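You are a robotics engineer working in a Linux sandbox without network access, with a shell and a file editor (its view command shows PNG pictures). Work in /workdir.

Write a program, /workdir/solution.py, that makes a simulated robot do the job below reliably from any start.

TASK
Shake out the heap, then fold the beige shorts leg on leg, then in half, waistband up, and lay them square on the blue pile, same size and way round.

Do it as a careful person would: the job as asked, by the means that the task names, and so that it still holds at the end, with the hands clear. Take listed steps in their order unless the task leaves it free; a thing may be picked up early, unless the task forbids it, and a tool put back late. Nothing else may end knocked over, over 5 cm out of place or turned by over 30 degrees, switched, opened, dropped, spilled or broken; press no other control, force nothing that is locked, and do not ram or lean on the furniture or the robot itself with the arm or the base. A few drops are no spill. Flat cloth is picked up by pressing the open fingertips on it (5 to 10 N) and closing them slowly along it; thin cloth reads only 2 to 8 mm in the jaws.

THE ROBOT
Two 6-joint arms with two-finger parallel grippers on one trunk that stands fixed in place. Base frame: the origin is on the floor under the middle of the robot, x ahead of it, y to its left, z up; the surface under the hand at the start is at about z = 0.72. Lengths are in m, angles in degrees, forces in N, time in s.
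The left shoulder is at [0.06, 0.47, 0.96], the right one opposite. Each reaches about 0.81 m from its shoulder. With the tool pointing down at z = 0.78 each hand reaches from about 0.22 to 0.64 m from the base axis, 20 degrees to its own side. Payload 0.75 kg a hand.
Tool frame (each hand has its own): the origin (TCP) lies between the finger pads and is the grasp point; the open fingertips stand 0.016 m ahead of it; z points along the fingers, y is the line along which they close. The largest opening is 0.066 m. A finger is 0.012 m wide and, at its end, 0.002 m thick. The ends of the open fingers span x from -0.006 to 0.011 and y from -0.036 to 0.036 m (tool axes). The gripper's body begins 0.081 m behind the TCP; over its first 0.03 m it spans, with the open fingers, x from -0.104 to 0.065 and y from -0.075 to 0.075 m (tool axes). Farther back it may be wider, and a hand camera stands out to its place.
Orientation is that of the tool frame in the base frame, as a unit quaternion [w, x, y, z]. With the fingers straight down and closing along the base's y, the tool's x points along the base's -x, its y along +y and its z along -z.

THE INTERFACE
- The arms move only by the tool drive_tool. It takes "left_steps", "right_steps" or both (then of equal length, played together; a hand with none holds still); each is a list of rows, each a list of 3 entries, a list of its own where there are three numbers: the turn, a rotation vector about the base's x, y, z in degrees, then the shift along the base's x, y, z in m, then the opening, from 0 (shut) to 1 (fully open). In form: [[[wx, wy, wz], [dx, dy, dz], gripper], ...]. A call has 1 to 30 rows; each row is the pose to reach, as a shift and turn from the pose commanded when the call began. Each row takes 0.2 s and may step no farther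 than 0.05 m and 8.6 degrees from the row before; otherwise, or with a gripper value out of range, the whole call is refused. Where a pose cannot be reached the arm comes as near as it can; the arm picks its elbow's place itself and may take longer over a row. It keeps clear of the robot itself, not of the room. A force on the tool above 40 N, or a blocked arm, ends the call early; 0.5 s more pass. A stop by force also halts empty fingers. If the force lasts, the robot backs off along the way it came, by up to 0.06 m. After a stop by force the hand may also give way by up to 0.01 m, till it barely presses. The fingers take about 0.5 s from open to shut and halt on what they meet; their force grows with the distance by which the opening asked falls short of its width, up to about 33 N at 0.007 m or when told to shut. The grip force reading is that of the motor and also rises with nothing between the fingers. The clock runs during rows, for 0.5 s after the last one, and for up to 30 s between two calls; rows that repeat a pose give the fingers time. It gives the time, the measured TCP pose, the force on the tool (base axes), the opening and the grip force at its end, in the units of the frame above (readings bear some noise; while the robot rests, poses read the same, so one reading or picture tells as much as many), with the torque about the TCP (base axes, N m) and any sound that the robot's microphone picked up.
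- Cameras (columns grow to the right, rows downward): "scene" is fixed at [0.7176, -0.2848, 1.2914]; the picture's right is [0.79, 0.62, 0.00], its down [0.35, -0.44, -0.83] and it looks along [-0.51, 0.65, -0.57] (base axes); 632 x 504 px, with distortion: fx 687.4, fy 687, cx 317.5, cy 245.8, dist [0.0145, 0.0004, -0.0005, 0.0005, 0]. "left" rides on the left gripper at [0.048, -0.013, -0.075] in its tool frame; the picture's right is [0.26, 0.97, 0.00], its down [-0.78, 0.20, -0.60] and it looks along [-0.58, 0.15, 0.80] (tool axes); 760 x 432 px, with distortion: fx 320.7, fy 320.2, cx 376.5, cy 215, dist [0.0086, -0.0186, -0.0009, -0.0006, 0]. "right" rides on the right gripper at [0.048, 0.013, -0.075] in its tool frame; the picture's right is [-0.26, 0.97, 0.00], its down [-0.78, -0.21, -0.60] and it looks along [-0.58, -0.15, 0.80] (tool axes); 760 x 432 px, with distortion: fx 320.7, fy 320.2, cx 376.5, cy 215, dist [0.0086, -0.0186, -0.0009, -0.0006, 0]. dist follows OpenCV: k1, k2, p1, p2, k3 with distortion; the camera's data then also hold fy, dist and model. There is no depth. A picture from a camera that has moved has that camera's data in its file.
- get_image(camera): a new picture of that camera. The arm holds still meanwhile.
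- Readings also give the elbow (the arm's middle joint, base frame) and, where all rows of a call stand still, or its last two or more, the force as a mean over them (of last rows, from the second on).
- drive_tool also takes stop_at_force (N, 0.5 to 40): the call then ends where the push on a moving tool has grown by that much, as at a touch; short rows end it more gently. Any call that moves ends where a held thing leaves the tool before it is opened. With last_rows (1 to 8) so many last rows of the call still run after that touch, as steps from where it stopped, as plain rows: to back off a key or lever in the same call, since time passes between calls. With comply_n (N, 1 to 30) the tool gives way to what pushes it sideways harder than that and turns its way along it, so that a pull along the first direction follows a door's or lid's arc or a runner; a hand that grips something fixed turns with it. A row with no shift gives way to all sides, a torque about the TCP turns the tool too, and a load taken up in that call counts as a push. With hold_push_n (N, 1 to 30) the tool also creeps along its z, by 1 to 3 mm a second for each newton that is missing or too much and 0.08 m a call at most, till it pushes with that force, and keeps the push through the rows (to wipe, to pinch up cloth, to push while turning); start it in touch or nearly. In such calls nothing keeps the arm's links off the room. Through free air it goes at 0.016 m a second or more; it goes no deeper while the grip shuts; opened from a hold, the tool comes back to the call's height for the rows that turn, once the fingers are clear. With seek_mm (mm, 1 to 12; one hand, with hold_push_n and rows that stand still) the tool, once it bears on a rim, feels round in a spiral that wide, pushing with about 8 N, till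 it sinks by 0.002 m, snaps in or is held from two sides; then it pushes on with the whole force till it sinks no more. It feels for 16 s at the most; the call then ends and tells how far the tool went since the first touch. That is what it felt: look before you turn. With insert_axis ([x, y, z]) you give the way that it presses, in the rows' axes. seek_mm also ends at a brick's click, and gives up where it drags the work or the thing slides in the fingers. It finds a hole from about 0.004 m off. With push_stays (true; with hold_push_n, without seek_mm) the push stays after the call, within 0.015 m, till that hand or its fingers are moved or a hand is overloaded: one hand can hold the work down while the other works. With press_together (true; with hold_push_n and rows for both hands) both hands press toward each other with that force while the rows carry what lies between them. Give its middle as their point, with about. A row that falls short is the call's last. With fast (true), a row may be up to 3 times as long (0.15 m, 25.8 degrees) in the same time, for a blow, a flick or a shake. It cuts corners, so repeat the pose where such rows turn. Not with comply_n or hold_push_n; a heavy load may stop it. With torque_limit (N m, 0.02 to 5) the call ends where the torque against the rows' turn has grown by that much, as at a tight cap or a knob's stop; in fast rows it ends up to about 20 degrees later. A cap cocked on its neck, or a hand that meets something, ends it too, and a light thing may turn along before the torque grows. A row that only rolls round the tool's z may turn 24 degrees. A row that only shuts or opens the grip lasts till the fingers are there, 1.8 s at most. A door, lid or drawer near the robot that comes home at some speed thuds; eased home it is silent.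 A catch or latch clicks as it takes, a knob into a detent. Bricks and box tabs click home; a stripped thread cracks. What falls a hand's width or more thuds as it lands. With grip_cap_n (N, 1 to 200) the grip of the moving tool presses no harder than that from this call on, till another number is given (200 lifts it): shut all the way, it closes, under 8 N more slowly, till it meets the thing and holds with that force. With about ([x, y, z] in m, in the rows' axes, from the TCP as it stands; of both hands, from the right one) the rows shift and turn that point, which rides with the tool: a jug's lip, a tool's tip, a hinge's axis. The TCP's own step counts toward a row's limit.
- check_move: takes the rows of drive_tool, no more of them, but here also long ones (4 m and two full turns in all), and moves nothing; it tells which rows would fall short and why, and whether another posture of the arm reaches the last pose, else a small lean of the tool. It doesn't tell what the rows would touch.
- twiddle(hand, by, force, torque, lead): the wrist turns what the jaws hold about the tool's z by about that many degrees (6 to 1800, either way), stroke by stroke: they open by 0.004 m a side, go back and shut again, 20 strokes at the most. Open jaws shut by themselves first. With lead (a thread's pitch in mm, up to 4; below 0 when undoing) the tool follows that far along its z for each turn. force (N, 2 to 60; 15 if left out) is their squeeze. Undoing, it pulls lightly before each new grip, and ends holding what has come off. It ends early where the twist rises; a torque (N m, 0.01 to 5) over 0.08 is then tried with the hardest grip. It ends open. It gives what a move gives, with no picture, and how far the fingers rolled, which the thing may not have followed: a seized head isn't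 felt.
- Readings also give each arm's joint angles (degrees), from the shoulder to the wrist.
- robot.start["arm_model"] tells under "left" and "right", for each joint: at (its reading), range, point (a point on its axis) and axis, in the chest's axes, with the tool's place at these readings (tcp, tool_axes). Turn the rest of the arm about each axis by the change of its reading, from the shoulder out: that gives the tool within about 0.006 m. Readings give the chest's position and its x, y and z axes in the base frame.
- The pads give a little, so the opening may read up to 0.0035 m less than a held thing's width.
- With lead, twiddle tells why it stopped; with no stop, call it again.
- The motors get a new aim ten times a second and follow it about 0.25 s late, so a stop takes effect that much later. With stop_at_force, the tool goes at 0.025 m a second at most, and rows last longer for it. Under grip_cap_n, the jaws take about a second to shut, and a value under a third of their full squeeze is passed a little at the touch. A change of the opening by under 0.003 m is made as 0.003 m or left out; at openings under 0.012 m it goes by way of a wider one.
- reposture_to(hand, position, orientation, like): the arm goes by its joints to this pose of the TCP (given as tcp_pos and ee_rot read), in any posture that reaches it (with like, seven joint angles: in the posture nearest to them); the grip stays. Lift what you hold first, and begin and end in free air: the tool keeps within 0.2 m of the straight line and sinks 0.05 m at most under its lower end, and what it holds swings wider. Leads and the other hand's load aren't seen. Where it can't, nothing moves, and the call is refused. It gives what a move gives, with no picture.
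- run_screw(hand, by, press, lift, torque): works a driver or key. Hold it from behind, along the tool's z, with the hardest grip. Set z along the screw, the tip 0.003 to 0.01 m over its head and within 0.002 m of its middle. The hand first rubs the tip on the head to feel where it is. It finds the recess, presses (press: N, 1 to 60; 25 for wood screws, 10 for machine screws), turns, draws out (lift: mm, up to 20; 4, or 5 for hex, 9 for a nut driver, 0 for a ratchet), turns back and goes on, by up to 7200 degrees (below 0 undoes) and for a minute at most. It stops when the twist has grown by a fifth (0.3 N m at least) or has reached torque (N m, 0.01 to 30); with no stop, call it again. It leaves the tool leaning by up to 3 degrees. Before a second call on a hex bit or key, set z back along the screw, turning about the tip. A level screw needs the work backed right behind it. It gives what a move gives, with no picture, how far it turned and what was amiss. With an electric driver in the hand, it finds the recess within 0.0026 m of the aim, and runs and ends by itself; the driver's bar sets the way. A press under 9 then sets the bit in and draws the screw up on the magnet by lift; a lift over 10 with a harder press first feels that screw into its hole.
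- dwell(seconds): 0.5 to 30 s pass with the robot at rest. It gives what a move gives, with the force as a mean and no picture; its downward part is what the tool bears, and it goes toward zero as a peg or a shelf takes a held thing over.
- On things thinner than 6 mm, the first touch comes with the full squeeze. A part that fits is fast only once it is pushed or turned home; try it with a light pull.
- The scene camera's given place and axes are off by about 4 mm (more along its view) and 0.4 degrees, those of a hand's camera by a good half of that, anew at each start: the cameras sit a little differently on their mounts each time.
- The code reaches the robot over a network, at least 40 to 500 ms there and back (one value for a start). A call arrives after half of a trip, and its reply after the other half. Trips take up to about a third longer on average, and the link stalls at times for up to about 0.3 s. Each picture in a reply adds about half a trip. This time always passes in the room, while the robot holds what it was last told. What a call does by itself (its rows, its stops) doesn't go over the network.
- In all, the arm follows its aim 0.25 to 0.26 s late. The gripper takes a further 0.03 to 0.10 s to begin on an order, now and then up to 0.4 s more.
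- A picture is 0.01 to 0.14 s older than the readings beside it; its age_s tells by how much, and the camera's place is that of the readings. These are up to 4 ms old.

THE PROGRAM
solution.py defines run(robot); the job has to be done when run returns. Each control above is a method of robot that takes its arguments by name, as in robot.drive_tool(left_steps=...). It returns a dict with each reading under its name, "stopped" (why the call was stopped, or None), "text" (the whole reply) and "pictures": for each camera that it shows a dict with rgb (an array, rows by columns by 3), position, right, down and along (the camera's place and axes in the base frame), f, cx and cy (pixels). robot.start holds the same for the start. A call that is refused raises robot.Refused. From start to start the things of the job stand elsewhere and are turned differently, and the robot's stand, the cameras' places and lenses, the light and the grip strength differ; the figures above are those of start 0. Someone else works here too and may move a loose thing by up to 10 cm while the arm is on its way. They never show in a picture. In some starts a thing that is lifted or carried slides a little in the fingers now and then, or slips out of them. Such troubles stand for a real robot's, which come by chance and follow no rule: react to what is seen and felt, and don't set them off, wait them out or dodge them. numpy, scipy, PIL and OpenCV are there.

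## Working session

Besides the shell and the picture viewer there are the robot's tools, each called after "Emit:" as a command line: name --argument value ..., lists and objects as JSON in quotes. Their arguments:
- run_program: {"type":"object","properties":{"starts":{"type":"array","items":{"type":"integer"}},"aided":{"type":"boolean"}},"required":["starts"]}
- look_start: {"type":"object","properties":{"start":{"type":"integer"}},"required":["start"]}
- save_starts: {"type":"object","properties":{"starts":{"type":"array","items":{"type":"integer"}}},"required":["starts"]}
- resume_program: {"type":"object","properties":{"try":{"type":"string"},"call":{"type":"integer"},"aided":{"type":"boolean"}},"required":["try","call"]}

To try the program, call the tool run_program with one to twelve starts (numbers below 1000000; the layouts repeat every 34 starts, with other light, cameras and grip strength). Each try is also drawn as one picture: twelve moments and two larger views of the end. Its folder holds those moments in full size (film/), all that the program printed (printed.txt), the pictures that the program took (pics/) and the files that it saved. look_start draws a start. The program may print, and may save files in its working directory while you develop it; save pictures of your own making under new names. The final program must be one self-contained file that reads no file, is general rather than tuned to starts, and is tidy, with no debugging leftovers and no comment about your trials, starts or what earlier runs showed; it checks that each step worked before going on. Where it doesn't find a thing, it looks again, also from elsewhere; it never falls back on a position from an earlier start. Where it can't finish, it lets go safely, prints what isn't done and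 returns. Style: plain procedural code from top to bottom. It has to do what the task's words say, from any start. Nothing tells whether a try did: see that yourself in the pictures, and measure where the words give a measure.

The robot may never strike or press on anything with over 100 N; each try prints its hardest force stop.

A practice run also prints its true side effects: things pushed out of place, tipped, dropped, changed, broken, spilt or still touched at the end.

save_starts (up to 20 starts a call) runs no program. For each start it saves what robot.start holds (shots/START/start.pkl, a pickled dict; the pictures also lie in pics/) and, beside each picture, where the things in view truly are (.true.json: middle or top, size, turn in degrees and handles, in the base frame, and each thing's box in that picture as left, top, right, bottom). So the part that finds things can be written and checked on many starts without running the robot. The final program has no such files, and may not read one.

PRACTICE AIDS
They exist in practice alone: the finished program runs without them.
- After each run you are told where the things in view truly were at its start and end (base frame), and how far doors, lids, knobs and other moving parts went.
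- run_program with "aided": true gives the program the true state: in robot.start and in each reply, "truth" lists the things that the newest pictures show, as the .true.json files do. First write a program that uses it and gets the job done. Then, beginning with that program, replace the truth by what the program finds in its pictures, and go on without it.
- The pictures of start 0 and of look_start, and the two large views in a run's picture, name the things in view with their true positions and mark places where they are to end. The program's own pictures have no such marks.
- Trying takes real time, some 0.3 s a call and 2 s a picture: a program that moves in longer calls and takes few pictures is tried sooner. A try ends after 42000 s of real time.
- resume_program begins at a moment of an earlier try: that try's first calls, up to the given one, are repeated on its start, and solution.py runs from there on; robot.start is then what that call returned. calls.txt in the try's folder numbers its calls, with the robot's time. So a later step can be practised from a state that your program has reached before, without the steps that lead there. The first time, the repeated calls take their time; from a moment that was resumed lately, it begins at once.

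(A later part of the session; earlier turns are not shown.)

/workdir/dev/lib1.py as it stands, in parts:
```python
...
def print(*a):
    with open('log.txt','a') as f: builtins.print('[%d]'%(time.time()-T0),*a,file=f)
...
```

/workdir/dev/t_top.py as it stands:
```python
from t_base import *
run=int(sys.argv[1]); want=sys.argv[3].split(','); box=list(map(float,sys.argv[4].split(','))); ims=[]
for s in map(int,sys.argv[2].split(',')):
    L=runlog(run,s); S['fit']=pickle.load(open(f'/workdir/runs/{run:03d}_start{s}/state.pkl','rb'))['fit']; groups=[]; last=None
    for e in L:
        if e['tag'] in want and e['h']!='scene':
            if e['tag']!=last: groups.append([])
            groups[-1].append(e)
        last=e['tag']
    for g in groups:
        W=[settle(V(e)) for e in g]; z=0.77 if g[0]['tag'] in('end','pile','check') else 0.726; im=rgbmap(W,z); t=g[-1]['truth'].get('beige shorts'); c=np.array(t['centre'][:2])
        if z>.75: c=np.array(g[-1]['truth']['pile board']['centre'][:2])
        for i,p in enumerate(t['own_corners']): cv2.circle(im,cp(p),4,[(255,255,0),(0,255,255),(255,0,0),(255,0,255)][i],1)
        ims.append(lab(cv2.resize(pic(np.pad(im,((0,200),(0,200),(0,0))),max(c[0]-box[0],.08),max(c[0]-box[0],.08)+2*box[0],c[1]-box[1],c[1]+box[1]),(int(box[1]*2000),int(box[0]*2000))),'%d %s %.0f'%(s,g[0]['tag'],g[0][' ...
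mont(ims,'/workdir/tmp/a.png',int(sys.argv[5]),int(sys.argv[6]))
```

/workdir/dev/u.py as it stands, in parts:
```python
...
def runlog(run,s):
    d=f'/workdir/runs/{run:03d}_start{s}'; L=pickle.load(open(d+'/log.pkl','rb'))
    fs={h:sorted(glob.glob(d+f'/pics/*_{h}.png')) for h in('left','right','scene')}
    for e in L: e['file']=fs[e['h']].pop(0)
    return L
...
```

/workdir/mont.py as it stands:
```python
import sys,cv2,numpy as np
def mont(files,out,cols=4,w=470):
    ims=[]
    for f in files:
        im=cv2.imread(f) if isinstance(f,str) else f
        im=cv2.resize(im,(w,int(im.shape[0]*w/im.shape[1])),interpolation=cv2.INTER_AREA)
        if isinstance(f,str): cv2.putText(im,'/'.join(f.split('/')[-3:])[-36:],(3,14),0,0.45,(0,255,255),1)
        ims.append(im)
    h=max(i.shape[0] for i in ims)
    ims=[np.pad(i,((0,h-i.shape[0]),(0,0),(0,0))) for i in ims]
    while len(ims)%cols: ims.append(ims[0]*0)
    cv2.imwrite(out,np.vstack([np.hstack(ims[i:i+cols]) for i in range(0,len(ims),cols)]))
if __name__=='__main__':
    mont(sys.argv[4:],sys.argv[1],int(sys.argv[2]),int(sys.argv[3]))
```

View /workdir/tmp/a.png

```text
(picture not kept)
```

```bash
cd /workdir; grep -n -i -A14 "def fan\|# fan" dev/e4.py dev/e5.py dev/e6.py | cut -c1-260 | head -60; sed -n 1,200p dev/e4.py | cut -c1-240 | tail -32; echo ------; cut -c1-240 dev/e5.py | head -34
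```

```text
    print('start',n); y=c[1]
    if n in (0,4,8,12,3,1):
        h='left' if own[3][1]>c[1] else 'right'; g=OTHER[h]
        d=own[3]-c; a=np.degrees(np.arctan2(d[1],d[0]))
        q=np.array([0.30,y+SG[g]*0.36,1.05]); move(**{g:(q,orient(azim(g,q),20),1)},step=0.049)
        pinch({h:(own[3],best_rot(h,own[3],a+90))},opening={0:1,4:0.8,8:0.6,12:0.8,3:0.8,1:0.8}[n],hover=0.13,push={12:4,3:9}.get(n,6))
        hang(h,0.06*SG[h])
        T=truth(False); w=np.array(T['own_corners'][2]); a=azim(g,w); R=orient(a+SG[g]*-20,75); z=R.as_matrix()[:,2]
        move(**{g:(w-0.08*z,R,1)},step=0.049); snap(g); T=truth(); w=np.array(T['own_corners'][2])
        move(**{g:[(w+0.012*z,R,1,3),(None,None,1),(None,None,0,2)]},hold=1); report('air',[g]); snap(g); truth()
        spread(min(y,0.08),0.37,n in(0,4,3,1))
    else:
        h='left'
        q=np.array([0.30,y-0.36,1.05]); move(right=(q,orient(azim('right',q),20),1),step=0.049)
        if n in (10,18,26):
            R=best_rot(h,c,azim(h,c)+90)
            move(left=[([c[0],c[1],0.9],R,1),([c[0],c[1],0.785],R,1),(None,None,0,3)],hold=1,step=0.049); report('top',[h])
        else:
            d=own[1]-c; a=np.degrees(np.arctan2(d[1],d[0]))
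            pinch({h:(own[1],best_rot(h,own[1],a+90))},hover=0.13)
        for k in range(2 if n in (10,18,26) else 1):
            g=OTHER[h]
            hang(h,0.08*SG[h],1.46)
            T=truth(False); i=np.argmin(np.array(T['own_corners'])[:,2]); w=np.array(T['own_corners'][i])
            zz=S[h][0][2]-(w[2]-0.72)
            p0=np.array([0.33,0.03*SG[h],zz-0.04]); p1=np.array([0.33,0.28*SG[h],zz-0.2])
            move(**{h:[(p0,None,0),(p1,orient(azim(h,p1),60),0)]},step=0.049); snap(g); snap('scene'); T=truth(); w=np.array(T['own_corners'][i])
            d=np.array(T['centre'])-w; d[2]=0; d/=np.linalg.norm(d); w=w+0.012*d
            pinch({g:(w,best_rot(g,w,np.degrees(np.arctan2(d[1],d[0]))+90,min_lean=25))})
            if k==0 and n in (10,18,26):
                move(**{h:[(S[h][0]*[1,1,0]+[0,-0.05,0.95],None,0),(None,None,1,2)]},step=0.049); h=g
        spread(min(y,0.08),0.58,True)
------
def run(robot):
    init(robot); n=which(robot); T=truth(); c=np.array(T['centre']); own=np.array(T['own_corners'])
    v=[0,4,8,12,3,1,10,18,26,14,27,31].index(n); print('start',n,'variant',v%6); y=c[1]
    if v<3:
        p=np.array([0.33,[0.1,0.3,0.5][v],0.85])
        move(left=(p,radial('left',p),1),right=([0.3,-0.3,1.0],orient(30),1))
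        for yaw in (0,-45,-90,-135,45,90):
          for lean in (-20,0,20):
            o=[]
            for z in (0.737,0.79):
                R=orient(yaw,lean,0); w=np.degrees((R*S['left'][1].inv()).as_rotvec()).tolist()
                t=robot.check_move(left_steps=[[w,[0.33-0.01*i-p[0],0,z-p[2]],1] for i in range(16)])['text']
                o.append(t[28:92])
            print('lim',yaw,lean,o)
    if v==3:
        for tw in (0,45,90,-45,-90):
          for x,tilt in ((0.33,0),(0.5,35)):
            pl=np.array([x,0.17,0.95]);pr=pl*[1,-1,1]
            move(left=(pl,radial('left',pl,tilt,tw),0),right=(pr,radial('right',pr,tilt,-tw),0),turn=24,step=0.1)
            print('gap',tw,x,robot.check_move(left_steps=[[[0,0,0],[0,-0.01*i,0],0] for i in range(17)],right_steps=[[[0,0,0],[0,0.01*i,0],0] for i in range(17)])['text'][:110])
    for h in SH:
        g=OTHER[h]; q=np.array([0.30,SG[g]*0.35,1.05])
        u=(c-SH[h])*[1,1,0]; u/=np.linalg.norm(u)
        for back,z,tilt,tw in ((0.13,1.0,0,0),(0.10,0.92,0,0),(-0.02,1.05,25,SG[h]*165),(-0.04,0.93,25,SG[h]*165)):
            p=c*[1,1,0]-back*u+[0,0,z]
            while not ok(h,p,radial(h,p,tilt,tw)): p-=0.01*u
            move(**{h:(p,radial(h,p,tilt,tw),1),g:(q,radial(g,q,0),1)},step=0.1,turn=24,hold=1); snap(h)
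    h='left' if own[3][1]>c[1] else 'right'; g=OTHER[h]
    spec={}
    for k,i in ((h,3),(g,1)):
        d=own[i]-c; spec[k]=(own[i],best_rot(k,own[i],np.degrees(np.arctan2(d[1],d[0]))+90))
    del spec[g]
    q=np.array([0.30,SG[g]*0.35,1.05]); move(**{g:(q,radial(g,q,0),1),h:(None,radial(h,S[h][0],25),1)},step=0.1,turn=24)
    p,R=spec[h]; tg=np.array([p[0],p[1],TABLE+tipz(R)])-0.016*R.as_matrix()[:,2]*[1,1,0]
```

```bash
cd /workdir/dev; python3 - <<'E'
from u import *
for run in (7,8,9):
    L=runlog(run,0); print(run,[(e['tag'],e['h'][0]) for e in L if e['tag'] not in('start','survey')])
E
python3 t_top.py 14 0,1 heap .2,.25 2 700
```

```text
Traceback (most recent call last):
  File "<stdin>", line 3, in <module>
  File "/workdir/dev/u.py", line 33, in runlog
    d=f'/workdir/runs/{run:03d}_start{s}'; L=pickle.load(open(d+'/log.pkl','rb'))
                                                         ~~~~^^^^^^^^^^^^^^^^^^^
FileNotFoundError: [Errno 2] No such file or directory: '/workdir/runs/007_start0/log.pkl'
```

View /workdir/tmp/a.png

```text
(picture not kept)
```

```bash
cd /workdir; ls; ls dev; wc -l dev/*.py; cat dev/a_arm.py
```

```text
__pycache__
dev
mont.py
pics
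runs
shots
solution.py
start0
tmp
a_arm.py
a_arm_old.py
b_see.py
build.sh
c_find.py
cal.py
d_job.py
d_job_012.py
devlib.py
e1.py
e10.py
e2.py
e3.py
e4.py
e5.py
e6.py
e7.py
e8.py
e9.py
fitk.py
ids.py
lay.py
lg.sh
lib0.py
lib1.py
lib2.py
mock.py
show.py
t_base.py
t_cal.py
t_heap.py
t_top.py
t_x.py
u.py
   200 dev/a_arm.py
   151 dev/a_arm_old.py
   265 dev/b_see.py
   104 dev/c_find.py
    64 dev/cal.py
   421 dev/d_job.py
   387 dev/d_job_012.py
    36 dev/devlib.py
    17 dev/e1.py
    38 dev/e10.py
    12 dev/e2.py
    28 dev/e3.py
    52 dev/e4.py
    49 dev/e5.py
   134 dev/e6.py
     9 dev/e7.py
    13 dev/e8.py
    19 dev/e9.py
    28 dev/fitk.py
     4 dev/ids.py
    19 dev/lay.py
    76 dev/lib0.py
    53 dev/lib1.py
    45 dev/lib2.py
    52 dev/mock.py
    11 dev/show.py
    28 dev/t_base.py
    27 dev/t_cal.py
    12 dev/t_heap.py
    15 dev/t_top.py
    12 dev/t_x.py
    38 dev/u.py
  2419 total
import cv2
import numpy as np
from scipy.interpolate import CubicHermiteSpline
from scipy.optimize import least_squares
from scipy.spatial.transform import Rotation as Rot

HANDS = ('left', 'right')
SIDE = {'left': 1, 'right': -1}
OTHER = {'left': 'right', 'right': 'left'}
SHOULDER = {h: np.array([0.06, 0.47 * SIDE[h], 0.96]) for h in HANDS}
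UPPER_ARM, FOREARM, HAND, ELBOW_OFFSET = 0.3059, 0.30, 0.20, 11.3
TIP_DEPTH, GRIP_DEPTH, HALF_OPENING = 0.016, 0.012, 0.033
DOWN = Rot.from_quat([0, 1, 0, 0])
TABLE = 0.72
BOARD_THICKNESS, PILE_HEIGHT, CLUTTER_HEIGHT = 0.008, 0.04, 0.09
UP = np.array([0.0, 0.0, 1.0])
CELL, MAP_ORIGIN, MAP_SHAPE = 0.002, np.array([0.08, -0.7]), (880, 480)
GREEN, TAN, BLUE, GREY_BLUE, HIDDEN = 1, 2, 3, 4, 5
SURVEY_POSES = ((0.35, 0.4, 1.12, 15, -80), (0.32, 0.22, 1.15, 5, 0), (0.35, 0.42, 1.12, 15, 80),
                (0.42, 0.48, 1.15, 30, 165), (0.42, 0.15, 1.13, 38, 165))
SWING, NEAREST, FARTHEST = 40, 0.255, 0.73
PUSH, SQUEEZE = 9, 14
BITE, STACK_BITE, SIDE_BITE, SWEEP = 0.04, 0.045, 0.05, 0.025
INSET, STACK_INSET = 0.018, 0.026
WAIST_SPAN, OPEN_ENOUGH = 0.335, 0.8
FAN_HEADINGS = (-85, -120, -45)
TILT, SPLAY, TRAIL, LIFT, STEER = 15, 0.0, 0.18, 0.06, 0

S = {}


# ---------------------------------------------------------------- geometry

def wrap(angle):
    return (angle + 180) % 360 - 180


def heading(v):
    return np.degrees(np.arctan2(v[1], v[0]))


def towards(angle):
    return np.array([np.cos(np.radians(angle)), np.sin(np.radians(angle))])


def unit(v):
    return np.asarray(v, float) / (np.linalg.norm(v, axis=-1, keepdims=True) + 1e-12)


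def at(xy, z):
    return np.array([xy[0], xy[1], z], float)


def turn_z(angle):
    return Rot.from_euler('z', angle, degrees=True)


def orient(yaw, lean=0, lean_to=0):
    """Tool pointing down, its -x along yaw, then tipped so that it points towards lean_to."""
    return Rot.from_rotvec(np.radians(lean) * at(towards(lean_to - 90), 0)) * turn_z(yaw) * DOWN


def azimuth(h, p):
    return heading(np.asarray(p)[:2] - SHOULDER[h][:2])


def radial(h, p, lean=0, twist=0):
    """Tool leaning outward in the plane of the arm."""
    return orient(azimuth(h, p) + twist, lean, azimuth(h, p))


def forward(h, q):
    """Tool position and rotation matrix from pan, lift, elbow, roll, pitch and twist."""
    upper, fore, wrist = Rot.from_euler('ZYZ', [[q[0], q[1] + ELBOW_OFFSET, 0], [q[0], q[1] + q[2], 0], q[3:]],
                                        degrees=True).as_matrix()
    tool = fore @ wrist
    return SHOULDER[h] + upper[:, 2] * UPPER_ARM + fore[:, 2] * FOREARM + tool[:, 2] * HAND, tool


def inverse(h, p, tool):
    """The joint angles of a pose, and the wrist's place as seen from the shoulder."""
    wrist = np.asarray(p) - HAND * tool.apply(UP) - SHOULDER[h]
    d = np.clip(np.linalg.norm(wrist), 0.1, 0.6)
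    bend = 180 - np.degrees(np.arccos((UPPER_ARM ** 2 + FOREARM ** 2 - d * d) / (2 * UPPER_ARM * FOREARM)))
    lift = np.degrees(np.arctan2(np.hypot(*wrist[:2]), wrist[2])
                      - np.arccos((UPPER_ARM ** 2 + d * d - FOREARM ** 2) / (2 * UPPER_ARM * d)))
    fore = Rot.from_euler('ZY', [heading(wrist), lift + bend], degrees=True)
    roll, pitch, twist = (fore.inv() * tool).as_euler('ZYZ', degrees=True)
    if abs(roll) > 100:
        roll, pitch, twist = wrap(roll + 180), -pitch, wrap(twist + 180)
    return np.array([heading(wrist), lift - ELBOW_OFFSET, bend + ELBOW_OFFSET, roll, pitch, twist]), wrist


def reachable(h, p, tool, spare=0.0):
    """Whether the arm takes this pose with some room left in every joint."""
    q, wrist = inverse(h, p, tool)
    _, lift, _, roll, pitch, twist = q - S['fit'][h][6:]
    out = np.hypot(*wrist[:2]) + spare
    return (0.13 < np.hypot(out, wrist[2]) < 0.592 and out > 0.08 and lift < 68
            and abs(roll) < 85 and -100 < pitch < 120 and abs(twist) < 168)


def reach_pose(h, tip, yaw, least_lean=0, swing=0):
    """Pose with the fingertips at tip and the least lean; swing and then tip give way if no lean reaches it."""
    tip = np.array(tip, float)
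    twist = np.clip(yaw - azimuth(h, tip), -160, 160)
    if tip[0] < NEAREST and tip[2] < 0.88 and least_lean == 0:
        tool = orient(azimuth(h, tip) + twist, min(45, (NEAREST - tip[0]) / 0.0013), 180)
        return tip - GRIP_DEPTH * tool.apply(UP), tool
    for _ in range(70):
        for lean in range(least_lean, max(least_lean, 45 if tip[2] < 0.83 else 90) + 1, 3):
            tool = turn_z(swing) * radial(h, tip, lean, twist)
            p = tip - GRIP_DEPTH * tool.apply(UP)
            if reachable(h, p, tool, 0.012):
                return p, tool
        if swing:
            swing -= np.clip(swing, -8, 8)
        else:
            tip[:2] -= 0.008 * towards(azimuth(h, tip))
    return p, tool


def with_errors(h, p, tool, sign):
    """A pose as read turned into the true one (sign 1), or the other way round (sign -1)."""
    q = inverse(h, p, tool)[0]
    before, after = forward(h, q), forward(h, q + sign * S['fit'][h][6:])
    return [p + after[0] - before[0], Rot.from_matrix(after[1] @ before[1].T) * tool]


# ---------------------------------------------------------------- moving

def reading(h):
    w, x, y, z = S['reply'][h + '_ee_rot']
    return [np.array(S['reply'][h + '_tcp_pos']), Rot.from_quat([x, y, z, w])]


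def measured(h):
    return with_errors(h, *reading(h), 1)


def fingertip(h):
    p, tool = measured(h)
    return p + GRIP_DEPTH * tool.apply(UP)


def between(h, a, b, s, by_joints):
    """Pose part way from a to b, either by the joints or straight with the tool turning along with the arm."""
    grip = a[2] + (b[2] - a[2]) * s
    if by_joints:
        ends = [inverse(h, *e[:2])[0] for e in (a, b)]
        p, axes = forward(h, ends[0] + (ends[1] - ends[0]) * s)
        return [p, Rot.from_matrix(axes), grip]
    ends = [(turn_z(-azimuth(h, e[0])) * e[1] * DOWN.inv()).as_euler('YXZ') for e in (a, b)]
    p = a[0] + (b[0] - a[0]) * s
    return [p, turn_z(azimuth(h, p)) * Rot.from_euler('YXZ', ends[0] + (ends[1] - ends[0]) * s) * DOWN, grip]


def row_sizes(paths):
    return np.array([(np.linalg.norm(a[0] - b[0]), np.degrees((a[1] * b[1].inv()).magnitude()))
                     for rows in paths for a, b in zip(rows, rows[1:])])


def way(p=None, tool=None, grip=None, step=0.048, rows=1, by_joints=False):
    """A waypoint; what is left out stays as it is. step is the longest row, rows their least number."""
    return {'pose': [None if p is None else np.array(p, float), tool, grip], 'step': step, 'rows': rows,
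            'by_joints': by_joints}


def move(ways, hold=0, **options):
    """Drives each hand through its waypoints, all in step. False if the robot stopped early."""
    path = {h: [S['sent'][h][:2] + S[h][2:]] for h in ways}
    for points in zip(*ways.values()):
        goal, n = {}, 1
        for h, w in zip(ways, points):
            pose = [old if new is None else new for old, new in zip(S[h], w['pose'])]
            n = max(n, w['rows'], int(np.ceil(np.linalg.norm(pose[0] - S[h][0]) / w['step'] - 1e-6)))
            S[h], goal[h] = pose, with_errors(h, *pose[:2], -1) + pose[2:]
        while True:
            part = {h: [between(h, path[h][-1], goal[h], i / n, w['by_joints']) for i in range(n + 1)]
                    for h, w in zip(ways, points)}
            if (row_sizes(part.values()) < [0.14, 24]).all():
                break
            n += 1
        for h in ways:
            path[h] += part[h][1:]
    path = {h: rows + rows[-1:] * hold for h, rows in path.items()}
    if (row_sizes(path.values()) > [0.0498, 8.5]).any():
        options['fast'] = True
    for first in range(1, len(next(iter(path.values()))), 30):
        steps = {h + '_steps': [[np.degrees((r[1] * rows[first - 1][1].inv()).as_rotvec()).round(4).tolist(),
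                                 (r[0] - rows[first - 1][0]).round(6).tolist(), float(np.clip(r[2], 0, 1))]
                                for r in rows[first:first + 30]] for h, rows in path.items()}
        reply = S['reply'] = S['robot'].drive_tool(**steps, **options)
        if reply['stopped'] or any('reach' in key for key in reply):
            note('STOPPED', reply['stopped'], [(key[:5], reply[key]) for key in reply if 'reach' in key])  # DEV
            for h in ways:
                S[h], S['sent'][h] = measured(h) + S[h][2:], reading(h)
            return False
    S['sent'].update({h: rows[-1] for h, rows in path.items()})
    return True
```

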